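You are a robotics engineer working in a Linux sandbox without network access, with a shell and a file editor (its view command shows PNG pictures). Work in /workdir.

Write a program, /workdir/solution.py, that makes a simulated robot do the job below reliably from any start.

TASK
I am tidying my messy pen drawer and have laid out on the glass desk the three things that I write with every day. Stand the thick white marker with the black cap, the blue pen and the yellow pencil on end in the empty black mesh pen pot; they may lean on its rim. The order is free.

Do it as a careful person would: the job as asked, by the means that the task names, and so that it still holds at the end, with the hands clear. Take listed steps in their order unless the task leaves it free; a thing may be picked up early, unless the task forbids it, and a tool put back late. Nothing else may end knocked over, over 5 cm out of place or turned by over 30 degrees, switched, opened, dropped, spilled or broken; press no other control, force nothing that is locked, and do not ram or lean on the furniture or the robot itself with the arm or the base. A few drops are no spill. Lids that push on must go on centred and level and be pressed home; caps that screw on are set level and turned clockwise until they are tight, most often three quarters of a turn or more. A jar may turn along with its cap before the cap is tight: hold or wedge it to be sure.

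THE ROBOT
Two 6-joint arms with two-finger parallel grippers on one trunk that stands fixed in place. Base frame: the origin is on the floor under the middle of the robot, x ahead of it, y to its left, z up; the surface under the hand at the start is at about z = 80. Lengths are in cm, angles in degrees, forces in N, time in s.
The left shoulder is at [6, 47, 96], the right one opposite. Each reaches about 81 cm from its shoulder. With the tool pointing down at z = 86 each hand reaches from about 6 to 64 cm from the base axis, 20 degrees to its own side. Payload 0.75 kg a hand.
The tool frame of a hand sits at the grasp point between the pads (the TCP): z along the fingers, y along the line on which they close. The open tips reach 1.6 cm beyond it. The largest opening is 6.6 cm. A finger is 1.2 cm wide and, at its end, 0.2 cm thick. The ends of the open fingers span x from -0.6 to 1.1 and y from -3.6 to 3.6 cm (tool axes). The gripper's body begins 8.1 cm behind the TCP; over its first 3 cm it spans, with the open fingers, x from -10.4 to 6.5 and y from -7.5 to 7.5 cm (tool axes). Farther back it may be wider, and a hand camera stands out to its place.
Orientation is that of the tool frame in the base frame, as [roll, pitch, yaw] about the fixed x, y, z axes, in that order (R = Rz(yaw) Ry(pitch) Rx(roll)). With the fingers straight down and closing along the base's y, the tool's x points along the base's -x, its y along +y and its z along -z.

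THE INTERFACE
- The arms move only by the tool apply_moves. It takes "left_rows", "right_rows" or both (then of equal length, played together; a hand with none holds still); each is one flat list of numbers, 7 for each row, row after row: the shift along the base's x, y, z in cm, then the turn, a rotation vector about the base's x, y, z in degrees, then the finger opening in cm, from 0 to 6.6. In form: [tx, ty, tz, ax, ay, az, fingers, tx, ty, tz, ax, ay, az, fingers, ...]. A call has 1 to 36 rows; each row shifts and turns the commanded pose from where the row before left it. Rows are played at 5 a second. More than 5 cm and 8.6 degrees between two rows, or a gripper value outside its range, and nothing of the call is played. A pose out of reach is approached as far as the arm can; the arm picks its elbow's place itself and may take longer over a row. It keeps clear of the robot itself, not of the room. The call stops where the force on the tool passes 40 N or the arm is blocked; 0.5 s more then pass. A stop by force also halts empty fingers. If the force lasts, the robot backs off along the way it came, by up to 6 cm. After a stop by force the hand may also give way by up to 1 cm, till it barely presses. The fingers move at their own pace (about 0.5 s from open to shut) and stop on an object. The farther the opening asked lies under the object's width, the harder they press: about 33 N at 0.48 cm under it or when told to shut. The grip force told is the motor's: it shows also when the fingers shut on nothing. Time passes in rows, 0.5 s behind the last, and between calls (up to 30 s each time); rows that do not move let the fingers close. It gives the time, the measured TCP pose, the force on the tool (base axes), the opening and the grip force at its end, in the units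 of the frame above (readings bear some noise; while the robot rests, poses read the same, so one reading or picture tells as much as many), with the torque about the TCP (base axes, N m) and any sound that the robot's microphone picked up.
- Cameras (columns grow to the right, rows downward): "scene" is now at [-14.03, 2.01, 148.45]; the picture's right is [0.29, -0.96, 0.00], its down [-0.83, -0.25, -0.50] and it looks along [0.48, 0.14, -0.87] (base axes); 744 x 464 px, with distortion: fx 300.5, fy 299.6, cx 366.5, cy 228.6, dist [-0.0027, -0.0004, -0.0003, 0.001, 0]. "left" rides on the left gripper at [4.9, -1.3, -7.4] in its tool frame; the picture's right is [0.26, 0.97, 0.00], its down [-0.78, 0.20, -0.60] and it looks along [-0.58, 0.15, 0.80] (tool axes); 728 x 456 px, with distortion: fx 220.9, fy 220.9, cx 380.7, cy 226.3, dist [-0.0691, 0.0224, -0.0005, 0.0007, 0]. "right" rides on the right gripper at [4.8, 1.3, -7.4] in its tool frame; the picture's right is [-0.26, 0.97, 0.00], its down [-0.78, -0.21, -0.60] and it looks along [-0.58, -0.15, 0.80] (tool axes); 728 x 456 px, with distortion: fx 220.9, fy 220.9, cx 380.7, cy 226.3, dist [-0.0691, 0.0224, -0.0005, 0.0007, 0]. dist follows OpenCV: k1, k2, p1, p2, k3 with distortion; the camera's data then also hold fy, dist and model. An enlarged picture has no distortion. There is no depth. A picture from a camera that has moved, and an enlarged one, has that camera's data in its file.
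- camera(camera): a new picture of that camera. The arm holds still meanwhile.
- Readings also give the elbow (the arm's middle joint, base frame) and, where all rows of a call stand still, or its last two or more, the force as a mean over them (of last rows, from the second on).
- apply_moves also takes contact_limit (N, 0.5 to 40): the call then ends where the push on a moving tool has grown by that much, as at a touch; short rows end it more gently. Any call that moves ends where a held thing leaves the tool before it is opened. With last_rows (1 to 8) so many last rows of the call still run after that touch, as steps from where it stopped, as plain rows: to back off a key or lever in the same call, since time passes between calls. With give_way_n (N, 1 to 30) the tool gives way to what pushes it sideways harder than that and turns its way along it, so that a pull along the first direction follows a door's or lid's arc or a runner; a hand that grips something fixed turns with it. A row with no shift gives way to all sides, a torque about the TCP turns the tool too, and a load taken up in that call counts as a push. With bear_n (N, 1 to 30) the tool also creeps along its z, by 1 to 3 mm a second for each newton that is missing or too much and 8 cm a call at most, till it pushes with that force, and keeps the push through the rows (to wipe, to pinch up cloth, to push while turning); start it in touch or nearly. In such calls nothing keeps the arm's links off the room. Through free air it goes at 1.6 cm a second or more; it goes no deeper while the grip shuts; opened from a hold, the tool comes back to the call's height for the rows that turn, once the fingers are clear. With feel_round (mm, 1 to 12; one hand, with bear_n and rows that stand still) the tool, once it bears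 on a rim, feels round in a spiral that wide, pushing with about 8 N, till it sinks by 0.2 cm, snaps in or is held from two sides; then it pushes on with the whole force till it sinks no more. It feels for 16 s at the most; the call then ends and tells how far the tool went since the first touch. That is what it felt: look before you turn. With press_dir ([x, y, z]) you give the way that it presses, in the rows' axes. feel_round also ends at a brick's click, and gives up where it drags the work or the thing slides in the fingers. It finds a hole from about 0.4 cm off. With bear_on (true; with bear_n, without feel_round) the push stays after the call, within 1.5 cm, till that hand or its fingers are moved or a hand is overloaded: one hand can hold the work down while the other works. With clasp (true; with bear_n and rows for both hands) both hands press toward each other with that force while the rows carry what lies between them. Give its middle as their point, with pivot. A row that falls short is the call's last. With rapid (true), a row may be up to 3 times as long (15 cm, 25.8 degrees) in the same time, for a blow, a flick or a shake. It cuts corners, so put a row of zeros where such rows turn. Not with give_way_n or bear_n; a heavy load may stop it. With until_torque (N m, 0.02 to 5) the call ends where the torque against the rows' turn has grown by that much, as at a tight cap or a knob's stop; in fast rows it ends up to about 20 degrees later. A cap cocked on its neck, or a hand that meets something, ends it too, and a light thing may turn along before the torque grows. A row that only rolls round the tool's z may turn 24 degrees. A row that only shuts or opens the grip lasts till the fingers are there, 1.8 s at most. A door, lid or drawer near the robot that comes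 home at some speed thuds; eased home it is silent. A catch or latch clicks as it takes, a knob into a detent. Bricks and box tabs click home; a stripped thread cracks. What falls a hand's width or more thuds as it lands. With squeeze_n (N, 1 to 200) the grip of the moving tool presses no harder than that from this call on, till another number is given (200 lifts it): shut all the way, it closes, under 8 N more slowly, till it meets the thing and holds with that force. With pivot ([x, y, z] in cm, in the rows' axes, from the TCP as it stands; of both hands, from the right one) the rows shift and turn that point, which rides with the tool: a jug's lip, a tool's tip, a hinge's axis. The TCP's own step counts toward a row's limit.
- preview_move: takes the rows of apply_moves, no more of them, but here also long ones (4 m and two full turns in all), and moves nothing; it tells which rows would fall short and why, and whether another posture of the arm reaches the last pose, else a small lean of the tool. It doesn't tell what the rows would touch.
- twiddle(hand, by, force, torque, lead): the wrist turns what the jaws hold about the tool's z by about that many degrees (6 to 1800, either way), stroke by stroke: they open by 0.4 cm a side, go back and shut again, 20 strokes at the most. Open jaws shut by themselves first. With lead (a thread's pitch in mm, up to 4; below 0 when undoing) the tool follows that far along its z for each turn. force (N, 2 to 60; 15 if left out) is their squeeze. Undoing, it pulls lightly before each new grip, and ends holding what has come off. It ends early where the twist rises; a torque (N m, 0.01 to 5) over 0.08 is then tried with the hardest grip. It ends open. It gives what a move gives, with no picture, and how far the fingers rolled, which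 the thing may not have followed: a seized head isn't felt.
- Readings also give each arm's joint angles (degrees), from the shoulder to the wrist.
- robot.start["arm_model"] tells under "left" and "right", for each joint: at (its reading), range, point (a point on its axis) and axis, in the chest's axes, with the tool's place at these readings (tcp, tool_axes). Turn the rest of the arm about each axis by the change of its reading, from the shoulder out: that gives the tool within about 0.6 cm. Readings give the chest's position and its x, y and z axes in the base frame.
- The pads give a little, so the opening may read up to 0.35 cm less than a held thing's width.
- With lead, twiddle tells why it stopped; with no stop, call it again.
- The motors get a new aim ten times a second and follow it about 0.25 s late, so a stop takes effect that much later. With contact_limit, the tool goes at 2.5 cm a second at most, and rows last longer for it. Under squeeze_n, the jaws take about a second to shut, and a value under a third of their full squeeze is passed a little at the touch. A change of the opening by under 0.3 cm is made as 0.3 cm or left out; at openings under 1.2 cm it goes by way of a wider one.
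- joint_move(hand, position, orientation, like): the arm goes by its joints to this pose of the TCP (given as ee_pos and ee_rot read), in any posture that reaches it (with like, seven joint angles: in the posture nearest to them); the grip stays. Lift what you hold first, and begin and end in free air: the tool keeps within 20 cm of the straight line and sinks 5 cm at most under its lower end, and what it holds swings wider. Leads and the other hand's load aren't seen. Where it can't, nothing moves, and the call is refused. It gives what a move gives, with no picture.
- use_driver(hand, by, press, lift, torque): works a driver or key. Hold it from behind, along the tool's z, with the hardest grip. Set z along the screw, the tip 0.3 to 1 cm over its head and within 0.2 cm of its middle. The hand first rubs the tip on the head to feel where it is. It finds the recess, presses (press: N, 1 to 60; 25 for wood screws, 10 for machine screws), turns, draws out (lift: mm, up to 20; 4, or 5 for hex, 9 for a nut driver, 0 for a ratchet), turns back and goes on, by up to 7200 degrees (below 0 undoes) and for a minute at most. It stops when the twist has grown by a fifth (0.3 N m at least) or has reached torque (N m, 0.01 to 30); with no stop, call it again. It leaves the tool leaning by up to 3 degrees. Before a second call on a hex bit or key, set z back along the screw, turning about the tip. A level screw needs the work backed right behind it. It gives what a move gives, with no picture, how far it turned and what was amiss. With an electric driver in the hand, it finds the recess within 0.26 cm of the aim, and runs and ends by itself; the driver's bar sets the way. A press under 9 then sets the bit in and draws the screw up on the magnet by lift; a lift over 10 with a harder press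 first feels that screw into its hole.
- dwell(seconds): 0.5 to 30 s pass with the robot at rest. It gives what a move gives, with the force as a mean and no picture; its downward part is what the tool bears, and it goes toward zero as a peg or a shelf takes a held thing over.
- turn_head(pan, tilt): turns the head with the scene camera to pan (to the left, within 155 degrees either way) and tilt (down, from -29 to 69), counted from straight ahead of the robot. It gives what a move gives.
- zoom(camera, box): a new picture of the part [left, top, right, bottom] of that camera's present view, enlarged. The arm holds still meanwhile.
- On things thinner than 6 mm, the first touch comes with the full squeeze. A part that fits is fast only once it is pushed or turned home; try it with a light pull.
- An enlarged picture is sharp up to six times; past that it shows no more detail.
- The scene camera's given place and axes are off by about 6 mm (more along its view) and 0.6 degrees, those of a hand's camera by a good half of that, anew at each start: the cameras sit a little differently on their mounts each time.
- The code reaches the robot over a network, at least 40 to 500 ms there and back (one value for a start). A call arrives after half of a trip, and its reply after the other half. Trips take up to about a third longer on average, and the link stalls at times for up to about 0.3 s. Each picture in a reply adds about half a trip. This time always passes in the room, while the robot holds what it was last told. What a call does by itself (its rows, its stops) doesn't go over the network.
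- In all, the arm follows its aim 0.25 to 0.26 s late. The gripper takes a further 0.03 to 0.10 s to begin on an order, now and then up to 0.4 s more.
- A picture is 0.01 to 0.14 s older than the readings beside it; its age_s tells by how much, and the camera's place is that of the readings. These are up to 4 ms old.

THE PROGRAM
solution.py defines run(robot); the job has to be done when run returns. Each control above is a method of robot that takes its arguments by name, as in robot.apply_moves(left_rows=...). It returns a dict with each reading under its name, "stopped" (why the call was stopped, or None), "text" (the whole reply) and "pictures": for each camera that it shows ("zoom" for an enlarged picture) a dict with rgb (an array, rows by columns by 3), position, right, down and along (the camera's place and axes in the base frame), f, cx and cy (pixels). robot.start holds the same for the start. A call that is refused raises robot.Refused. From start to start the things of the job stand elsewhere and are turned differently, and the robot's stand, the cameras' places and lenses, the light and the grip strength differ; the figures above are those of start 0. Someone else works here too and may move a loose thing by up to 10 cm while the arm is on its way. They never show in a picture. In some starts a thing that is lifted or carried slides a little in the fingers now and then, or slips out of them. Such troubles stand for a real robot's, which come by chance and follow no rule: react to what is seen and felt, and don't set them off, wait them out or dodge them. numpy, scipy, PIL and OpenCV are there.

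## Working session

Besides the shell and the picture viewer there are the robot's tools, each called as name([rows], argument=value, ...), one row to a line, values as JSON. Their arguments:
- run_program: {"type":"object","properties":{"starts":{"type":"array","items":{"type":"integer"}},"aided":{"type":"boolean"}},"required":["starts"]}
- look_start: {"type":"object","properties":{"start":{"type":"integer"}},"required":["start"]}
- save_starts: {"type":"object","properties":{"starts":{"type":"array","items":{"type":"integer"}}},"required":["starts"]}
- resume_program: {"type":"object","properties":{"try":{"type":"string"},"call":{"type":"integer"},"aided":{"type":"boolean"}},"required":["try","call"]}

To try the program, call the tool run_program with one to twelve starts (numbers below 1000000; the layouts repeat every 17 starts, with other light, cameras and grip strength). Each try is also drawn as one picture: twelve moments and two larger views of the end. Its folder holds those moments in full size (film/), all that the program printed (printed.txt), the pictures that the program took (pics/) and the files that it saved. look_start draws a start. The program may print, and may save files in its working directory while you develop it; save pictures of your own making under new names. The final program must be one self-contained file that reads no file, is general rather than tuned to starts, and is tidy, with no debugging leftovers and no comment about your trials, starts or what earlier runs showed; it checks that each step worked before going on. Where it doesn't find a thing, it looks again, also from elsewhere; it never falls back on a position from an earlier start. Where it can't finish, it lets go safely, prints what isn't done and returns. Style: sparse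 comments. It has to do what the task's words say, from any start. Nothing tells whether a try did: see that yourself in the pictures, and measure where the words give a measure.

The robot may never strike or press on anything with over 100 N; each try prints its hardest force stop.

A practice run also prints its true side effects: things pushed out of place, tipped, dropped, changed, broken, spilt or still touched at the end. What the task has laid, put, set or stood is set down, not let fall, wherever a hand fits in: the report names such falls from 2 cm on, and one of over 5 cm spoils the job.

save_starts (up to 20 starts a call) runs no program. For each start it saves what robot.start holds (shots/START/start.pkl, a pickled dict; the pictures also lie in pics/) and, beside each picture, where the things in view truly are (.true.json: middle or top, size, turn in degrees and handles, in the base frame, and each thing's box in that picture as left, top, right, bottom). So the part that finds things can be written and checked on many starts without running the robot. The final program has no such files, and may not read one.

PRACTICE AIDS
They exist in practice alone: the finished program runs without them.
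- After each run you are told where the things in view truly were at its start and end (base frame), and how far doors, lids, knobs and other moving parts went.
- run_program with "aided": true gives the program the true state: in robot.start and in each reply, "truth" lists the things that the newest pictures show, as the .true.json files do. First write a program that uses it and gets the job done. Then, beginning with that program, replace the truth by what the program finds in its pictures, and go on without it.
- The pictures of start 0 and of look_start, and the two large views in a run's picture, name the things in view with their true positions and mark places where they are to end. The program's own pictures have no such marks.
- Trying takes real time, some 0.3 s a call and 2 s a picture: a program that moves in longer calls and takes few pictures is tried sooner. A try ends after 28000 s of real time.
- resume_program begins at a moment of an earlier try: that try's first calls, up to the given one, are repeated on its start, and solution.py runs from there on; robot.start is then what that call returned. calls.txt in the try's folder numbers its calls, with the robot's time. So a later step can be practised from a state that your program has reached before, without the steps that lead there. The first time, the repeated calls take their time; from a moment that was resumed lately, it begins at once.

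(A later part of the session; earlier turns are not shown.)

View /tmp/m.png

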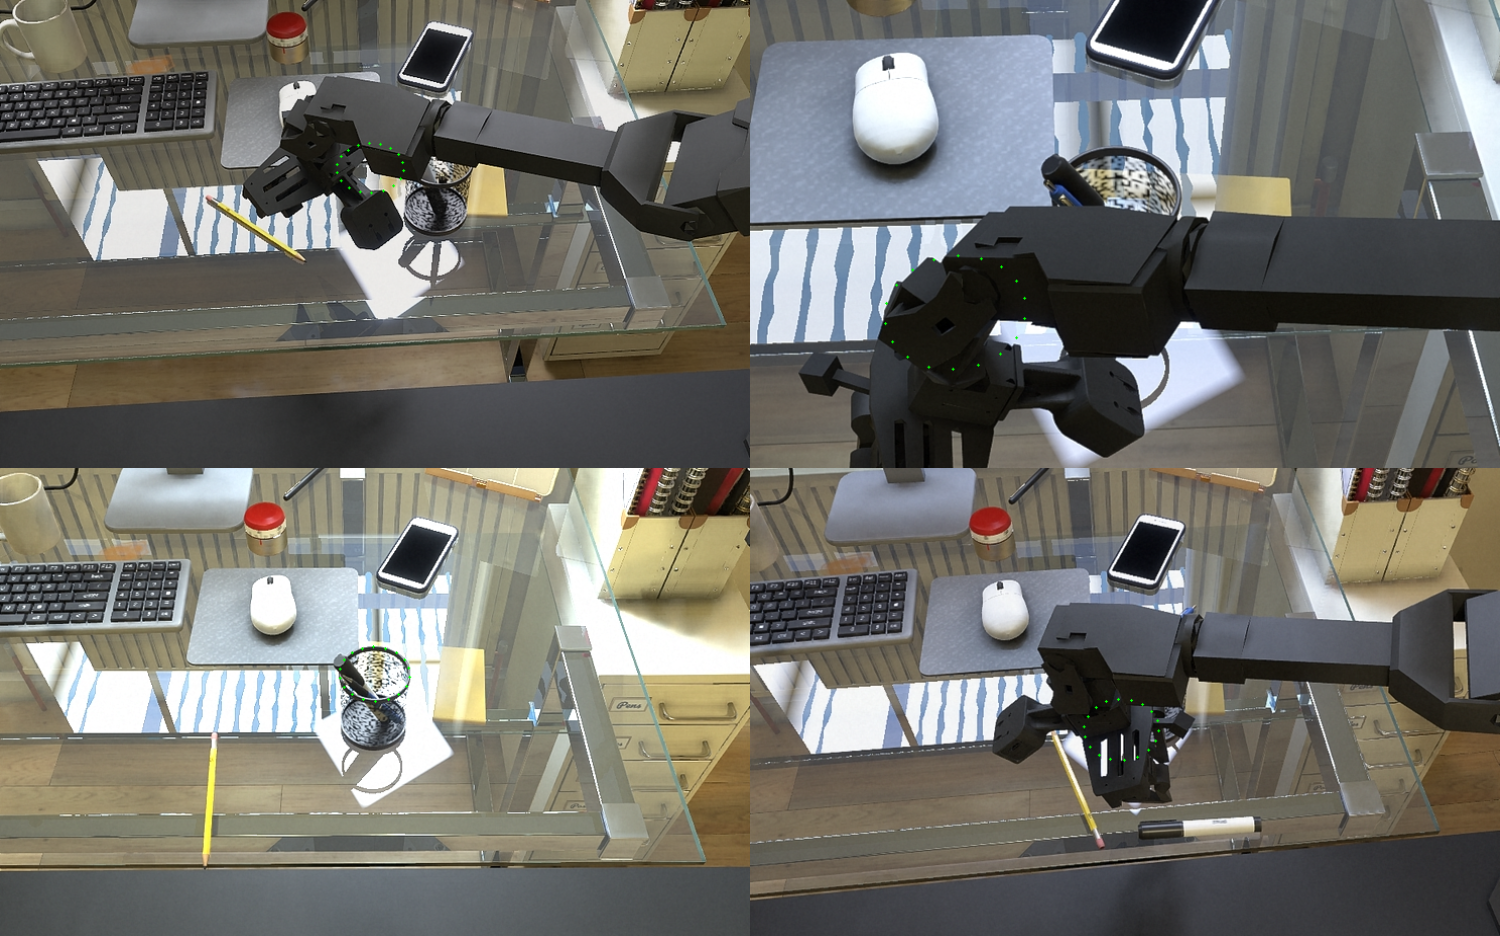

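```bash
cd /workdir && cat build.sh && wc -l src/*.py && cat src/a_head.py src/b_vision.py
```

```text
#!/bin/bash
cd /workdir; cat src/a_head.py src/b_vision.py src/c_plan.py src/d_arm.py src/e_job.py > final.py
if [ "$1" = dev ]; then cat final.py src/z_dev.py $2 > solution.py; else cp final.py solution.py; fi
python3 -m py_compile solution.py; date
   93 src/a_head.py
  124 src/aided.py
  310 src/b_vision.py
  225 src/c_plan.py
  177 src/d_arm.py
  471 src/e_job.py
   88 src/kin.py
   73 src/z_dev.py
   20 src/z_inject.py
 1581 total
"""Stand the marker, the blue pen and the pencil in the mesh pen pot.

Lengths are in cm and angles in degrees, in the base frame unless said otherwise.
"""
import contextlib
import copy
import itertools
from collections import namedtuple

import cv2
import numpy as np
from scipy.spatial.transform import Rotation

UP = np.array([0.0, 0.0, 1.0])
DESK_Z = 80.0
DESK_MIDDLE = np.array([42.0, -3.0, DESK_Z])
POT_RADIUS, POT_INNER, POT_HEIGHT, POT_FLOOR = 4.0, 3.7, 9.8, 0.4
UPPER_ARM, FOREARM, HAND_LENGTH, EASY_REACH = 30.6, 30.0, 20.0, 56.0
FINGER_REACH, FINGER_HALF_WIDTH, WIDE_OPEN, RELEASE_GAP = 1.6, 0.55, 6.6, 1.5

# zones: (colour, from, to) along the pen; grips: distance of the grip from either end.
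Pen = namedtuple("Pen", "name length radius zones grips")
PENS = (
    Pen("marker", 13.5, 0.87, (("black", 0, 0.8), ("white", 0.8, 8.7), ("black", 8.7, 13.5)), (1.9, 1.9)),
    Pen("blue pen", 14.2, 0.48, (("blue", 1.0, 9.2), ("black", 9.2, 12.6)), (2.3, 3.0)),
    Pen("pencil", 17.2, 0.38, (("pink", 0, 1.05), ("yellow", 2.3, 15.5)), (3.2, 3.2)),
)


def norm(v):
    return np.linalg.norm(v, axis=-1)


def unit(v):
    return v / np.maximum(norm(v), 1e-9)[..., None]


def dot(a, b):
    return (a * b).sum(-1)


def ramp(x, zero, one):
    return np.clip((x - zero) / (one - zero), 0, 1)


def heading(degrees):
    a = np.radians(degrees)
    return np.stack([np.cos(a), np.sin(a), 0 * a], -1)


def bearing(v):
    return np.degrees(np.arctan2(v[..., 1], v[..., 0]))


def turn(axis, degrees):
    return Rotation.from_rotvec(axis * degrees, degrees=True).as_matrix()


def turn_onto(a, b):
    """The smallest rotation that takes direction a to direction b."""
    axis = np.cross(a, b)
    return turn(unit(axis), np.degrees(np.arctan2(norm(axis), a @ b)))


def angle_between(r1, r2):
    return np.degrees(np.arccos(np.clip(((r1 * r2).sum((-1, -2)) - 1) / 2, -1, 1)))


def spread(reach, step):
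    n = int(round(reach / step))
    return np.arange(-n, n + 1) * step


def grid(*axes):
    return np.stack(np.meshgrid(*axes, indexing="ij"), -1).reshape(-1, len(axes))


def segment_distance(points, ends):
    along = ends[1] - ends[0]
    t = np.clip((points - ends[0]) @ along / (along @ along), 0, 1)
    return norm(points - ends[0] - t[..., None] * along)


def finger_points(opening, side):
    """Points on the outline of one finger, in the tool frame."""
    points = []
    for back in range(8):
        flare = 0.37 * min(back, 6)
        for x in np.linspace(-1, 1, 2 + back // 2) * (FINGER_HALF_WIDTH + flare):
            points += [[x, side * (opening / 2 + y), FINGER_REACH - back] for y in (0, 0.2 + flare)]
    return np.array(points)


# ---------------------------------------------------------------- seeing

NEUTRAL = 0.35
ACROSS = np.array([-1.0, -0.6, 0.0, 0.6, 1.0], np.float32)


class View:
    """A picture as a pinhole camera with planes of log brightness, blueness, redness and visibility."""

    def __init__(self, picture, blur=0.7):
        rgb = picture["rgb"].astype(np.float32)
        seen = np.ones(rgb.shape[:2], np.float32)
        self.position = np.array(picture["position"], float)
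        self.axes = np.array([picture["right"], picture["down"], picture["along"]], float)
        self.lens = np.array([[picture["f"], 0, picture["cx"]],
                              [0, picture.get("fy", picture["f"]), picture["cy"]], [0, 0, 1.0]])
        if "dist" in picture:
            rgb, seen = (cv2.undistort(a, self.lens, np.array(picture["dist"], float)) for a in (rgb, seen))
        # Where red or green is clipped and blue is not, the colour is warmer than it shows.
        clipped = ramp(rgb, 232, 254)
        rgb[..., :2] *= 1 + 0.3 * clipped[..., :2] * (1 - clipped[..., 2:])
        red, green, blue = np.moveaxis(np.log(cv2.GaussianBlur(rgb, (0, 0), blur) + 8), -1, 0)
        self.planes = np.dstack([(red + green + blue) / 3, blue - (red + green) / 2, red - green, seen, np.ones_like(seen)])

    def hide(self, points):
        """Marks what lies behind the convex hull of the points as not seen."""
        points = points[(points - self.position) @ self.axes[2] > 0.5]
        mask = np.ones(self.planes.shape[:2], np.uint8)
        cv2.fillConvexPoly(mask, cv2.convexHull(self.pixels(points).astype(np.int32)), 0)
        self.planes[..., 3] *= mask

    def discount(self, before):
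        """Plays down whatever already looked the same in an earlier, wider view from the same camera."""
        warp = self.lens @ self.axes @ np.linalg.inv(before.lens @ before.axes)
        old = cv2.warpPerspective(before.planes, warp, self.planes.shape[1::-1])
        change = cv2.GaussianBlur(self.planes[..., :3] - old[..., :3], (0, 0), 1.5)
        known, level = old[..., 3] > 0.99, (old[..., 0] * 4).astype(int)
        for value in np.unique(level[known]):
            alike = known & (level == value)
            change[alike] -= np.median(change[alike], 0)
        self.planes[..., 4] = np.where(known, 0.05 + 0.95 * ramp(norm(change), 0.08, 0.25), 1)

    def moved(self, rotation, shift=0.0):
        view = copy.copy(self)
        view.axes, view.position = self.axes @ rotation.T, self.position + shift
        return view

    def pixels(self, points):
        h = (points - self.position).astype(np.float32) @ (self.lens @ self.axes).T.astype(np.float32)
        return h[..., :2] / np.maximum(h[..., 2:], 0.01)

    def sample(self, points):
        pixels = self.pixels(points).reshape(-1, 2)
        padded = np.resize(pixels, (len(pixels) // 1024 + 1, 1024, 2))
        values = cv2.remap(self.planes, np.clip(padded, -9, 9999), None, cv2.INTER_LINEAR)
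        return values.reshape(-1, 5)[:len(pixels)].reshape(*points.shape[:-1], 5)


def tint(samples, colour):
    """A measure that is higher on that colour than on what is around."""
    light, blue, red = samples[..., 0], samples[..., 1], samples[..., 2]
    if colour == "yellow":
        return -blue - 1.2 * red
    if colour == "blue":
        return blue - 0.5 * red
    if colour == "pink":
        return 2 * red + blue
    return 0.5 * light if colour == "white" else -0.5 * light


def colour_match(samples, colour):
    """From 0 to 1, whether the samples can be of that colour, in shade or overexposed."""
    light, blue = samples[..., 0], samples[..., 1]
    if colour == "white":
        return ramp(light, 4.2, 4.7) * ramp(abs(blue + 0.1), 0.55, 0.35)
    if colour == "black":
        return ramp(light, 4.95, 4.3) * ramp(abs(blue), 0.6, 0.4)
    return ramp(tint(samples, colour), 0.12, 0.45) * ramp(light, 3.0, 3.5)


def bar_evidence(across, colour):
    """How well five samples across a bar (flank, three on it, flank) show it in that colour."""
    def bold(values):
        # A highlight may wash the colour out of one of the three.
        return sum(values) / 3 if colour == "white" else (sum(values) / 3 + np.maximum.reduce(values)) / 2

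    match = bold([colour_match(s, colour) for s in across[1:4]])
    if colour == "white":
        steps = [norm(across[a][..., :3] - across[b][..., :3]) for a, b in ((0, 1), (4, 3))]
    else:
        inside = bold([tint(s, colour) for s in across[1:4]])
        steps = [inside - tint(across[a], colour) for a in (0, 4)]
    left, right = (ramp(step, 0.03, 0.28) for step in steps)
    base = 0.3 if colour == "white" else 0.05
    edges = base + (1 - base) * (0.25 * (left + right) + 0.5 * np.minimum(left, right))
    return NEUTRAL + across[1][..., 3] * across[3][..., 3] * (match * edges * across[2][..., 4] - NEUTRAL)


def blend_zones(pen, values):
    """The weighted geometric mean of the zones' evidence, so that none can be missing."""
    weights = np.sqrt([last - first for _, first, last in pen.zones])
    return np.exp(sum(w * np.log(v + 0.15) for w, v in zip(weights / weights.sum(), values))) - 0.15


def flank_offset(view, pen, point):
    return 1.2 * pen.radius + 1.6 * norm(point - view.position) / view.lens[0, 0]


def pen_score(view, pen, ends):
    """From 0 to 1, how well the view shows the pen between each pair of ends (n, 2, 3)."""
    if len(ends) > 2000:
        return np.concatenate([pen_score(view, pen, part) for part in np.array_split(ends, len(ends) // 2000 + 1)])
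    start, along = ends[:, 0], (ends[:, 1] - ends[:, 0]) / pen.length
    side = unit(np.cross(along, start - view.position))
    facing = unit(np.cross(along, side))
    offsets = ACROSS * pen.radius
    offsets[[0, 4]] = ACROSS[[0, 4]] * flank_offset(view, pen, ends.mean((0, 1)))
    surface = (start + offsets[:, None, None] * side
               + pen.radius * np.sqrt(1 - ACROSS ** 2)[:, None, None] * facing)[:, :, None]
    zones, borders = [], []
    for colour, first, last in pen.zones:
        stations = np.linspace(first + 0.25, last - 0.25, 2 + int((last - first) / 0.8))
        zones.append(bar_evidence(view.sample(surface + stations[:, None] * along[:, None]), colour).mean(-1))
        stations = np.array([first + 0.25, last - 0.25, first - 0.25, last + 0.25])
        samples = view.sample(surface[1:4] + stations[:, None] * along[:, None])
        level, seen = tint(samples, colour).mean(0), samples[..., 3].min(0)
        step = ramp(level[:, :2] - level[:, 2:], 0.03, 0.4)
        borders.append((NEUTRAL + seen[:, :2] * seen[:, 2:] * (step - NEUTRAL)).mean(-1))
    return blend_zones(pen, zones) * (0.6 + 0.4 * np.mean(borders, 0))


def stereo_score(views, pen, ends):
    first, second = (np.maximum(pen_score(view, pen, ends), 0) + 0.05 for view in views)
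    return np.sqrt(first * second) - 0.05


def improve(score, ends, moves, reach, step):
    """Tries every mix of the given moves (each a shift of the two ends) and keeps the best."""
    trials = ends + np.tensordot(grid(*[spread(reach, step)] * len(moves)), np.array(moves), 1)
    scores = score(trials)
    return trials[scores.argmax()], scores.max()


def each_end(direction):
    return [[direction, 0 * direction], [0 * direction, direction]]


def distinct(candidates, apart, count):
    kept = []
    for ends in candidates:
        if all(norm(ends - other).max() > apart for other in kept):
            kept.append(ends)
            if len(kept) == count:
                break
    return kept


def sweep_desk(view, pen, centre, reach):
    """Rough places of a pen lying within reach of centre, the likeliest first."""
    pitch, found = 0.25, []
    line = spread(reach + pen.length / 2, pitch)
    middle = np.array([centre[0], centre[1], DESK_Z + pen.radius])
    inner = np.flatnonzero(abs(line) <= reach)
    for yaw in range(0, 180, 4):
        along, side = heading(yaw), heading(yaw + 90)
        plane = middle + line[inner, None, None] * side + line[None, :, None] * along
        offsets = ACROSS * pen.radius
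        offsets[[0, 4]] = ACROSS[[0, 4]] * flank_offset(view, pen, middle)
        offsets /= np.sqrt(1 - min(0.8, (side @ unit(middle - view.position)) ** 2))
        across = [view.sample(plane + offset * side) for offset in offsets]
        sums = {colour: np.pad(bar_evidence(across, colour).cumsum(1), ((0, 0), (1, 1)), "edge")
                for colour in {zone[0] for zone in pen.zones}}
        for way in (1, -1):
            zones = []
            for colour, first, last in pen.zones:
                a, b = (np.clip(inner + int(round(way * (s - pen.length / 2) / pitch)), 0, len(line)) for s in (first, last))
                zones.append(abs(sums[colour][:, b] - sums[colour][:, a]) / np.maximum(abs(b - a), 1).astype(np.float32))
            score = blend_zones(pen, zones)
            row, column = np.unravel_index(score.argmax(), score.shape)
            found.append((score.max(), plane[row, inner[column]] + np.outer([-way, way], along) * pen.length / 2))
    return [ends for _, ends in sorted(found, key=lambda f: -f[0])]


def fit_lying(view, pen, ends, reach, give):
    """Fits a pen on the desk within reach of the given ends. Its length may seem off by twice give."""
    def score(trials):
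        stretch = abs(norm(trials[:, 1] - trials[:, 0]) - pen.length)
        return pen_score(view, pen, trials) - 0.1 * (stretch / (2 * give)) ** 4

    along = unit(ends[1] - ends[0])
    ends = ends.mean(0) + np.outer([-0.5, 0.5], along) * pen.length
    sideways = spread(reach, 0.2)
    trials = ends + np.tensordot(grid(sideways, sideways, spread(reach + 0.5, 0.7)),
                                 each_end(np.cross(UP, along)) + [[along, along]], 1)
    ends = trials[score(trials).argmax()]
    for step in (0.15, 0.06):
        along = unit(ends[1] - ends[0])
        ends, _ = improve(score, ends, each_end(along), 12 * step, 1.2 * step)
        ends, best = improve(score, ends, each_end(np.cross(UP, along)), 3 * step, step)
    return ends, best


def find_lying(view, pen, centre, reach, give):
    """Places where the pen may lie on the desk, as (ends, score), the likeliest first."""
    rough = distinct(sweep_desk(view, pen, centre, reach), 1.5, 10)
    return sorted((fit_lying(view, pen, ends, 0.6, give) for ends in rough), key=lambda fit: -fit[1])


def polish(score, ends, length):
    """Refines a pen's place in space, keeping its length."""
    def keep_length(trials):
        along = unit(trials[..., 1, :] - trials[..., 0, :])[..., None, :]
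        return trials.mean(-2, keepdims=True) + along * [[-length / 2], [length / 2]]

    for step in (0.2, 0.08):
        along = unit(ends[1] - ends[0])
        side = unit(np.cross(along, [1.0, 0.0, 0.1]))
        ends, _ = improve(score, ends, [[along, along]], 12 * step, step)
        ends, best = improve(lambda t: score(keep_length(t)), ends,
                             each_end(side) + each_end(np.cross(along, side)), 2 * step, step)
        ends = keep_length(ends)
    return ends, best


def fit_held(views, pen, expected, top, reach):
    """Finds the held pen in two views. Its end number top is the one near the fingers."""
    def score(trials):
        stray = np.maximum(norm(trials[:, top] - expected[top]) - 1.5, 0)
        return stereo_score(views, pen, trials) - 0.02 * stray

    along = unit(expected[1] - expected[0])
    options = []
    for view, other in (views, views[::-1]):
        # Shifts along the other view's line of sight show in this view alone.
        sight = expected.mean(0) - other.position
        side = unit(sight - along * (sight @ along))
        moves = np.array(each_end(side))[[top, 1 - top]]
        shifts = np.tensordot(grid(spread(min(reach, 2.6), 0.2), spread(reach, 0.2)), moves, 1)
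        scores = np.max([pen_score(view, pen, expected + shifts + slide * along) for slide in spread(2.4, 0.8)], 0)
        options.append(distinct(shifts[np.argsort(-scores)[:400]], 0.9, 3))
    fits = [polish(score, expected + a + b, pen.length) for a, b in itertools.product(*options)]
    return max(fits, key=lambda fit: fit[1])


def fit_standing(views, pen, pot, tops=(0, 1)):
    """The likeliest place of the pen standing in the pot with one of the given ends up, and its best view's score."""
    def score(trials):
        sunk = abs(trials[..., 2].min(1) - (DESK_Z + POT_FLOOR + 0.3 * pen.radius))
        return stereo_score(views, pen, trials) - 0.05 * np.maximum(sunk - 0.5, 0)

    disc = grid(spread(POT_INNER, 0.5), spread(POT_INNER, 0.5), [0.0])
    disc = disc[norm(disc) < POT_INNER - pen.radius + 0.5]
    feet = pot + np.repeat(disc, len(disc), 0) + (POT_FLOOR + 0.3 * pen.radius) * UP
    rims = pot + np.tile(disc, (len(disc), 1)) + POT_HEIGHT * UP
    upright = np.stack([feet, feet + unit(rims - feet) * pen.length], 1)
    trials = np.concatenate([upright if top else upright[:, ::-1] for top in tops])
    rough = distinct(trials[np.argsort(-score(trials))[:300]], 1.2, 4)
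    ends, _ = max((polish(score, ends, pen.length) for ends in rough), key=lambda fit: fit[1])
    return ends, max(pen_score(view, pen, ends[None])[0] for view in views)


def pot_score(view, feet):
    """From 0 to 1, how well the view shows the dark rim and base of a pot standing at each foot (n, 3)."""
    if len(feet) > 4000:
        return np.concatenate([pot_score(view, part) for part in np.array_split(feet, len(feet) // 4000 + 1)])
    around = heading(np.arange(0, 360, 10))

    def ring(radius, height):
        samples = view.sample(feet[:, None] + radius * around + height * UP)
        return np.where(samples[..., 3] > 0.9, samples[..., 0], np.nan)

    def darker(a, b):
        return np.nan_to_num(ramp(b - a, 0.0, 0.5))

    inner, rim, outer = (ring(POT_RADIUS + d, POT_HEIGHT - 0.2) for d in (-0.75, -0.2, 0.35))
    base, beside = ring(POT_RADIUS - 0.3, 0.3), ring(POT_RADIUS + 0.45, 0.3)
    dark = np.nan_to_num(ramp(rim, 4.9, 4.4))
    rim_score = (dark * (0.4 * darker(rim, inner) + 0.6 * darker(rim, outer))).mean(1)
    base_score = (darker(base, beside) * np.nan_to_num(ramp(base, 4.9, 4.4))).mean(1)
    return 0.6 * rim_score + 0.4 * base_score


def find_pot(view, centre, reach):
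    foot = np.array([centre[0], centre[1], DESK_Z])
    for span, step in ((reach, 0.25), (0.3, 0.06)):
        feet = foot + grid(spread(span, step), spread(span, step), [0.0])
        scores = pot_score(view, feet)
        foot = feet[scores.argmax()]
    return foot, scores.max()


def align_on_pot(view, pot):
    """Turns and shifts a hand's view, whose pose is only roughly known, till it shows the pot where it stands."""
    rim = pot + POT_HEIGHT * UP
    for span, step, depths, rolls in ((4.6, 0.2, spread(1.5, 1.5), spread(4, 4)),
                                      (0.3, 0.1, spread(1.2, 0.4), spread(4, 1))):
        ray = unit(rim - view.position)
        side = unit(np.cross(ray, UP))
        shifts = grid(spread(span, step), spread(span, step), depths) @ [side, np.cross(ray, side), ray]
        fits = []
        for roll in rolls:
            rolled = view.moved(turn(ray, roll))
            scores = pot_score(rolled, pot + shifts)
            fits.append((scores.max(), rolled, shifts[scores.argmax()]))
        score, view, shift = max(fits, key=lambda fit: fit[0])
        seen = rim + shift - view.position
        view = view.moved(turn_onto(seen, ray), ray * (norm(rim - view.position) - norm(seen)))
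    return view, score
```

```bash
cd /workdir && cat src/c_plan.py src/d_arm.py
```

```text
# ---------------------------------------------------------------- planning

# top: the end to be gripped; side: +1 with the hand's camera under the leaning tool, -1 with it on top.
Grasp = namedtuple("Grasp", "top side tilt roll skew")
Lane = namedtuple("Lane", "foot up")
# eye: the scene camera's place; standing and lying: the ends of each pen.
Layout = namedtuple("Layout", "pot standing lying eye")

BODY_POINTS = np.array(
    [[x, y, z] for x in (-2, 1, 3.6) for y in np.linspace(-7.5, 7.5, 7) for z in (-6.8, -10)]
    + [[6.5, y, z] for y in (-2.2, 2.2) for z in (-7, -9)]
    + [[x, y, z] for x, z in ((-10.4, -9.4), (-8.4, -10), (-6.2, -11), (-10, -12.5)) for y in (-2.2, 0, 2.2)]
    + [[x, y, z] for x in (-3, 3) for y in (-3, 3) for z in (-13, -17, -21)])


def hand_points(opening):
    return np.vstack([BODY_POINTS, finger_points(opening, 1), finger_points(opening, -1)])


def posed(points, position, rotation):
    return points @ np.swapaxes(rotation, -1, -2) + position[..., None, :]


def leaning_tool(azimuth, tilt, side=1):
    """The tool pointing down, tipped by tilt toward the azimuth."""
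    out = heading(azimuth)
    z = np.sin(np.radians(tilt)) * out - np.cos(np.radians(tilt)) * UP
    y = side * np.cross(UP, out)
    return np.column_stack([np.cross(y, z), y, z])


def posture(shoulder, position, rotation):
    """Waist, rise of the upper arm, rise of the forearm, forearm roll, wrist bend and wrist roll."""
    y, z = rotation[..., 1], rotation[..., 2]
    wrist = position - HAND_LENGTH * z - shoulder
    span = np.clip(norm(wrist), 1, UPPER_ARM + FOREARM)
    out = heading(bearing(wrist))
    rise = (np.arctan2(wrist[..., 2], dot(wrist, out))
            + np.arccos(np.clip((UPPER_ARM ** 2 + span ** 2 - FOREARM ** 2) / (2 * UPPER_ARM * span), -1, 1)))
    forearm = unit(wrist - UPPER_ARM * (np.cos(rise)[..., None] * out + np.sin(rise)[..., None] * UP))
    left, hinge = np.cross(UP, out), unit(np.cross(forearm, z))
    return np.degrees(np.stack([
        np.radians(bearing(wrist)), rise, np.arctan2(forearm[..., 2], dot(forearm, out)),
        np.arctan2(dot(left, z), dot(np.cross(left, forearm), z)), np.arccos(np.clip(dot(forearm, z), -1, 1)),
        np.arctan2(dot(np.cross(hinge, y), z), dot(hinge, y))], -1))


def tool_pose(shoulder, joints):
    out = heading(joints[0])
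    left = np.cross(UP, out)
    upper, forearm = turn(left, -joints[1]) @ out, turn(left, -joints[2]) @ out
    hinge = turn(forearm, joints[3]) @ left
    z = turn(hinge, joints[4]) @ forearm
    y = turn(z, joints[5]) @ hinge
    return shoulder + UPPER_ARM * upper + FOREARM * forearm + HAND_LENGTH * z, np.column_stack([np.cross(y, z), y, z])


def strain(shoulder, position, rotation):
    """A cost that grows toward the limits of the joints and is infinite beyond them."""
    _, rise, forearm, twist, bend, roll = np.moveaxis(posture(shoulder, position, rotation), -1, 0)
    elbow = rise - forearm
    spare = np.min([135 - rise, rise - 13, elbow - 28, 142 - elbow, 135 - abs(twist),
                    bend - 16, 120 - bend, 168 - abs(roll)], 0)
    cost = abs(twist) / 90 + abs(roll) / 300 + 3 * ramp(elbow, 65, 28) + 3 * ramp(spare, 14, 0)
    return np.where(spare > 0, cost, np.inf)


def within_reach(shoulder, position, rotation):
    """The position, drawn toward the shoulder's axis till the elbow is well bent."""
    wrist = position - HAND_LENGTH * rotation[:, 2] - shoulder
    excess = norm(wrist[:2]) - np.sqrt(max(EASY_REACH ** 2 - wrist[2] ** 2, 0))
    return position - max(excess, 0) * heading(bearing(wrist))


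def clearance(points, pot, pens):
    """The gap between each set of points and the pot or the given pens."""
    gap = np.hypot(np.maximum(norm(points[..., :2] - pot[:2]) - POT_RADIUS, 0),
                   np.maximum(points[..., 2] - DESK_Z - POT_HEIGHT, 0))
    for pen, ends in pens.items():
        gap = np.minimum(gap, segment_distance(points, ends) - pen.radius)
    return gap.min(-1)


def pick_opening(pen, grasp):
    return 2 * pen.radius + (2.8 if abs(grasp.roll) < 10 else 2.2)


def grasp_pose(pen, ends, grasp):
    """The tool's pose with the fingertips on the desk on either side of the pen."""
    top, foot = ends[grasp.top], ends[1 - grasp.top]
    grip = top + (foot - top) * pen.grips[grasp.top] / pen.length
    azimuth = bearing(foot - top) + grasp.skew
    rotation = turn(heading(azimuth), grasp.roll) @ leaning_tool(azimuth, grasp.tilt, grasp.side)
    height = tip_depth(rotation, 2 * pen.radius)
    return grip + rotation[:, 2] * (height - pen.radius) / rotation[2, 2], rotation


def tip_depth(rotation, opening):
    """How far the lowest fingertip lies under the tool's origin."""
    return abs(rotation[2]) @ [FINGER_HALF_WIDTH, opening / 2 + 0.1, FINGER_REACH]


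def ends_in_hand(pen, grasp):
    """Where a grasp should leave the pen's two ends, in the tool frame."""
    ends = np.array([[0, 0, DESK_Z + pen.radius], [pen.length, 0, DESK_Z + pen.radius]])
    position, rotation = grasp_pose(pen, ends, grasp._replace(roll=0, skew=0))
    return (ends - position) @ rotation


def hand_round(pen, held, top):
    """The opened hand's outline, placed by the pen, which is seen more exactly than the hand's pose is read."""
    grip = held[top] + unit(held[1 - top] - held[top]) * pen.grips[top]
    return hand_points(2 * pen.radius + RELEASE_GAP) + grip - [0, 0, FINGER_REACH - pen.radius + 0.2]


def free_lanes(pen, layout):
    """For each way of leaning, the roomiest line into the pot, as (lane, cost)."""
    pot = layout.pot
    disc = grid(spread(POT_INNER, 0.3), spread(POT_INNER, 0.3), [0.0])
    feet = pot + disc[norm(disc) < POT_INNER - pen.radius] + POT_FLOOR * UP
    lanes = []
    for lean, azimuth in itertools.product((6, 13, 20), range(0, 360, 30)):
        up = turn(heading(azimuth + 90), lean) @ UP
        starts = feet + pen.radius * np.sin(np.radians(lean)) * UP
        line = starts[:, None] + np.arange(0, 20, 0.5)[:, None] * up
        inside = line[:, line[0, :, 2] < DESK_Z + POT_HEIGHT + 0.3]
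        gap = POT_INNER - norm(inside[..., :2] - pot[:2]).max(1)
        for other, ends in layout.standing.items():
            gap = np.minimum(gap, segment_distance(line, ends).min(1) - other.radius)
        room = gap.max() - pen.radius
        end_on = ramp(up @ unit(layout.eye - pot), 0.85, 0.97)
        # The pen stays leaning this way, which hinders a hand that brings a short pen from that side.
        in_way = sum(ramp(other.length, 19, 13) * ramp(heading(azimuth)[1] * np.sign(ends[:, 1].mean()), -0.1, 0.6)
                     for other, ends in layout.lying.items() if other is not pen)
        cost = 6 * max(1.3 - room, 0) + 1.2 * (lean < 10) + 1.5 * end_on + 3 * in_way
        lanes.append((Lane(starts[gap.argmax()], up), cost))
    return lanes


def lane_pose(lane, held, top, rotation, height):
    """The tool's pose, turned least from rotation, that holds the pen in the lane with its foot at a height."""
    rotation = turn_onto(rotation @ unit(held[top] - held[1 - top]), lane.up) @ rotation
    foot = lane.foot + lane.up * (height - lane.foot[2]) / lane.up[2]
    return foot - rotation @ held[1 - top], rotation


def entry_height(standing):
    return max([DESK_Z + POT_HEIGHT + 1] + [ends[:, 2].max() for ends in standing.values()]) + 2


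def hidden_share(body, targets, eye):
    """From 0 to 1, how much of the targets the body's points hide from the eye."""
    return np.mean([ramp(segment_distance(body, np.array([target, eye])).min(), 4.5, 1.5) for target in targets])


def plan_insertion(shoulder, pen, held, top, layout, lanes, near=None, shun=()):
    """The best (cost, lane, tool rotation) for standing the held pen in the pot in sight of the scene camera."""
    points = hand_round(pen, held, top)
    best = (np.inf, None, None)
    for lane, lane_cost in lanes:
        _, first = lane_pose(lane, held, top, np.eye(3) if near is None else near, lane.foot[2])
        rotations = Rotation.from_rotvec(np.outer(np.arange(0, 360, 15), lane.up), degrees=True).as_matrix() @ first
        positions = lane.foot - rotations @ held[1 - top]
        lift = lane.up * (entry_height(layout.standing) - lane.foot[2]) / lane.up[2]
        costs = lane_cost + np.maximum(*(strain(shoulder, positions + k * lift, rotations) for k in (0, 1)))
        costs += sum(4 * ramp(angle_between(rotations, rotation), 50, 15) for rotation in shun)
        if near is not None:
            costs += angle_between(rotations, near) / 15
        stations = lane.foot + np.outer([0.1, 0.35, 0.6], lane.up) * pen.length
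        for i in np.argsort(costs):
            if costs[i] >= best[0]:
                break
            hand = posed(points, positions[i], rotations[i])
            gap = clearance(np.vstack([hand, hand + 2 * lane.up]), layout.pot, layout.standing)
            body = hand[:len(BODY_POINTS)]
            hidden = hidden_share(body, stations, layout.eye) + hidden_share(body + lift, stations + lift, layout.eye)
            cost = costs[i] + 2 * max(2 - gap, 0) + 10 * max(0.7 - gap, 0) + 2.5 * hidden
            if gap > 0.15 and hand[:, 2].min() > DESK_Z + 4 and cost < best[0]:
                best = (cost, lane, rotations[i])
    return best


def plan_grasp(arms, pen, layout, tried):
    """The best (arm, grasp) for taking the pen from the desk to the pot, or None."""
    lanes = free_lanes(pen, layout)
    others = {other: ends for other, ends in {**layout.lying, **layout.standing}.items() if other != pen}
    best, best_cost = None, np.inf
    for arm, top, side, tilt in itertools.product(arms, (0, 1), (-1, 1), (28, 34, 20, 10, 0)):
        options = []
        for roll, skew in itertools.product((0, 8, -8, 16, -16, 24, -24), (0, 9, -9, 18, -18)):
            grasp = Grasp(top, side, tilt, roll, skew)
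            position, rotation = grasp_pose(pen, layout.lying[pen], grasp)
            cost = (abs(roll) / 7 + (roll / 16) ** 2 + abs(skew) / 6 + abs(tilt - 28) / 12 + 3 * (side > 0)
                    + (pen.grips[top] - min(pen.grips)) + 2.5 * tried.count((arm, top))
                    + strain(arm.shoulder, position + np.outer([0, 4], UP), rotation).max())
            if cost < best_cost:
                hand = posed(hand_points(pick_opening(pen, grasp)), position, rotation)
                gap = clearance(np.vstack([hand + rise * UP for rise in (0, 3, 6, 9)]), layout.pot, others)
                lowest = hand[:len(BODY_POINTS), 2].min() - DESK_Z
                trunk = norm(hand[:, :2] - arm.shoulder[:2]).min()
                if gap > 0.5 and lowest > 2 and trunk > 13:
                    options.append((cost + 2.5 * max(3 - gap, 0) + max(5 - lowest, 0) + ramp(trunk, 18, 13), grasp))
        if options and min(options)[0] < best_cost:
            cost, grasp = min(options)
            cost += plan_insertion(arm.shoulder, pen, ends_in_hand(pen, grasp), top, layout, lanes)[0]
            if cost < best_cost:
                best, best_cost = (arm, grasp), cost
    return best


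def plan_watch(shoulder, pot, eye, busy):
    """A pose from which a hand's camera sees the pot from the side, clear of the busy points."""
    options = []
    for offset, tilt, distance in itertools.product(range(55, 130, 10), (50, 42), (18, 21)):
        azimuth = bearing(eye - pot) - np.sign(shoulder[1]) * offset
        rotation = leaning_tool(azimuth + 180, tilt)
        position = pot + distance * heading(azimuth) + 23 * UP
        gap = norm(posed(hand_points(WIDE_OPEN), position, rotation)[:, None] - busy).min()
        sight = np.array([position - 8 * rotation[:, 2], pot + 14 * UP + 5 * heading(azimuth)])
        cost = (strain(shoulder, position, rotation) + abs(offset - 90) / 15 + (distance - 18) / 3 + (50 - tilt) / 8
                + 2 * max(9 - gap, 0) + max(4 - segment_distance(busy, sight).min(), 0))
        options.append((cost, position, rotation))
    return min(options, key=lambda option: option[0])[1:]


# ---------------------------------------------------------------- moving

SLACK = 4.0
JOINT_RANGE = ([-180, -90, -90, -140, 10, -172], [180, 138, 90, 140, 119, 172])


class Trouble(Exception):
    """A step did not work; the job looks again and starts that pen anew."""


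class Halt(Trouble):
    """The arm was stopped in its move."""


class Arm:
    def __init__(self, robot, name):
        self.robot, self.name = robot, name
        self.shoulder = np.add(robot.start["arm_model"][name]["point"][1], robot.start["chest position"])
        self.opening = WIDE_OPEN
        self.pen = None
        self.held = None  # the ends of the held pen, in the tool frame
        self.slack = SLACK  # how much of a move down the joints' friction may still swallow
        self.read(robot.start)

    def read(self, reply):
        self.position = np.array(reply[self.name + "_ee_pos"], float)
        self.rotation = Rotation.from_euler("xyz", reply[self.name + "_ee_rot"], degrees=True).as_matrix()
        self.width = reply[self.name + "_grip_width"]
        self.push = reply[self.name + "_force"][2]
        self.elbow = reply[self.name + "_joint angles"][3]

    def outline(self):
        """Points on the hand and on what it holds, in the tool frame."""
        points = hand_points(max(self.width, self.opening))
        return points if self.pen is None else np.vstack([points, np.linspace(*self.held, 12)])

    def points(self):
        return posed(self.outline(), self.position, self.rotation)

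    def held_ends(self):
        return posed(self.held, self.position, self.rotation)

    def note_held(self, ends):
        self.held = (ends - self.position) @ self.rotation

    def play(self, steps, rest=1):
        """Plays steps (shift and turn), then rows at rest, and checks that nothing stopped or slipped out."""
        rows = [[*map(float, step), float(self.opening)] for step in list(steps) + [np.zeros(6)] * rest]
        for row in rows:
            self.slack = np.clip(self.slack + row[2], 0, SLACK)
        for first in range(0, len(rows), 36):
            reply = self.robot.apply_moves(**{self.name + "_rows": sum(rows[first:first + 36], [])})
            self.read(reply)
            if self.pen is not None and self.width < 0.8 * self.pen.radius:
                pen, self.pen = self.pen, None
                raise Trouble(f"the {pen.name} left the fingers")
            if reply["stopped"]:
                raise Halt(f"the {self.name} arm {reply['stopped']}")
            if "out of reach" in reply["text"]:
                break

    def follow(self, path, speed=2.5, rest=2):
        """Goes along a finely sampled path of poses, at up to speed per row."""
        steps, (position, rotation) = [], path[0]
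        for here, ahead in zip(path[1:], path[2:] + [None]):
            if ahead is None or norm(ahead[0] - position) > speed or angle_between(ahead[1], rotation) > 7.5:
                steps.append(np.r_[here[0] - position, Rotation.from_matrix(here[1] @ rotation.T).as_rotvec(degrees=True)])
                position, rotation = here
        self.play(steps, rest)

    def glide(self, position, rotation=None, speed=2.5):
        """Moves straight."""
        rotation = self.rotation if rotation is None else rotation
        self.follow(straight((self.position, self.rotation), (position, rotation)), speed)

    def settle(self, position, rotation, tolerance=0.2, rounds=3):
        """Makes up for what the soft joints fall short, but never upward: that would only slacken them."""
        for _ in range(rounds):
            error = position - self.position
            error[2] = min(error[2], 0) if error[2] < 0.8 else error[2]
            if norm(error) < tolerance and angle_between(rotation, self.rotation) < 1.2:
                break
            self.glide(self.position + error, rotation)

    def raised(self, pose, height):
        """The joint angles nearest to the pose lifted to that height."""
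        position, rotation = pose
        position = within_reach(self.shoulder, position + max(height - position[2], 0) * UP, rotation)
        return np.clip(posture(self.shoulder, position, rotation), *JOINT_RANGE)

    def way(self, goal, pot, pens):
        """A path up, across by the joints, and down: the lowest one that clears everything."""
        start, outline = (self.position, self.rotation), self.outline()
        ways = []
        for height in (93, 96, 99, 102, 105, 108, 112):
            joints = np.linspace(self.raised(start, height), self.raised(goal, height), 160)
            across = [tool_pose(self.shoulder, q) for q in joints]
            swept = np.array([posed(outline, *pose) for pose in across[::4]])
            spare = min(clearance(swept, pot, pens).min() - 2.5, swept[..., 2].min() - DESK_Z - POT_HEIGHT - 0.5, 0)
            ways.append((spare - 0.02 * height, straight(start, across[0]) + across + straight(across[-1], goal)))
        return max(ways, key=lambda way: way[0])[1]

    def travel(self, position, rotation, pot, pens):
        for _ in range(3):
            try:
                self.follow(self.way((position, rotation), pot, pens))
            except Halt:
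                # Near full stretch the joints' friction alone can read as a push.
                if self.elbow > 55:
                    raise
                continue
            if norm(position - self.position) < 6 and angle_between(rotation, self.rotation) < 15:
                return
        raise Trouble(f"the {self.name} arm does not get there")

    def touch_down(self, direction, limit, target):
        """Steps down the line through target till the tool stalls; tells whether it did so within the limit."""
        origin = target - direction * ((target - self.position) @ direction)
        depth, friction, stalls = 0.0, 4.5, 0
        for _ in range(int((limit + SLACK) / 0.3) + 6):
            aside = origin + depth * direction - self.position
            taut = self.slack < 0.6
            self.play([np.r_[0.3 * direction + 0.4 * aside, 0, 0, 0]])
            progress = (self.position - origin) @ direction - depth
            depth += progress
            if progress > 0.2:
                friction = max(friction, self.push)
            stalls = stalls + taut if progress < 0.1 else 0
            if stalls == 3 or (progress < 0.1 and self.push > friction + 3.5):
                return True
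            if depth > limit:
                break
        return False

    def ease_off(self):
        """Takes the weight off the fingertips without lifting them."""
        for _ in range(8):
            if self.push < 3.5:
                break
            self.play([np.r_[0.25 * UP, 0, 0, 0]])

    def hop(self, shift):
        """Lifts off the desk, shifts, and comes most of the way down again."""
        rise = SLACK + 1 + norm(shift)
        self.play([np.r_[step, 0, 0, 0] for step in [rise / 4 * UP] * 4 + [0 * UP, shift, 0 * UP]
                   + [(2 - rise) / 5 * UP] * 5], 2)

    def set_fingers(self, opening):
        self.opening = opening
        self.play([], 4)

    def let_go(self):
        self.pen = None
        self.set_fingers(min(self.width + RELEASE_GAP, WIDE_OPEN))

    def put_down(self, target):
        """Lowers the held pen toward target till it rests on something, and lets go."""
        self.touch_down(-UP, self.position[2] - target[2] + 2.5, target)
        self.ease_off()
        self.let_go()

    def look(self, box=None):
        """The view of this hand's camera, with the fingers masked."""
        reply = self.robot.camera(camera=self.name) if box is None else self.robot.zoom(camera=self.name, box=box)
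        view = View(reply["pictures"][self.name if box is None else "zoom"], blur=0.9)
        for side in (1, -1):
            view.hide(posed(finger_points(self.width, side), self.position, self.rotation))
        return view


def straight(start, goal):
    twist = Rotation.from_matrix(goal[1] @ start[1].T).as_rotvec()
    count = 2 + int(norm(goal[0] - start[0]) / 0.25 + np.degrees(norm(twist)))
    return [(start[0] + t * (goal[0] - start[0]), Rotation.from_rotvec(t * twist).as_matrix() @ start[1])
            for t in np.linspace(0, 1, count)]
```

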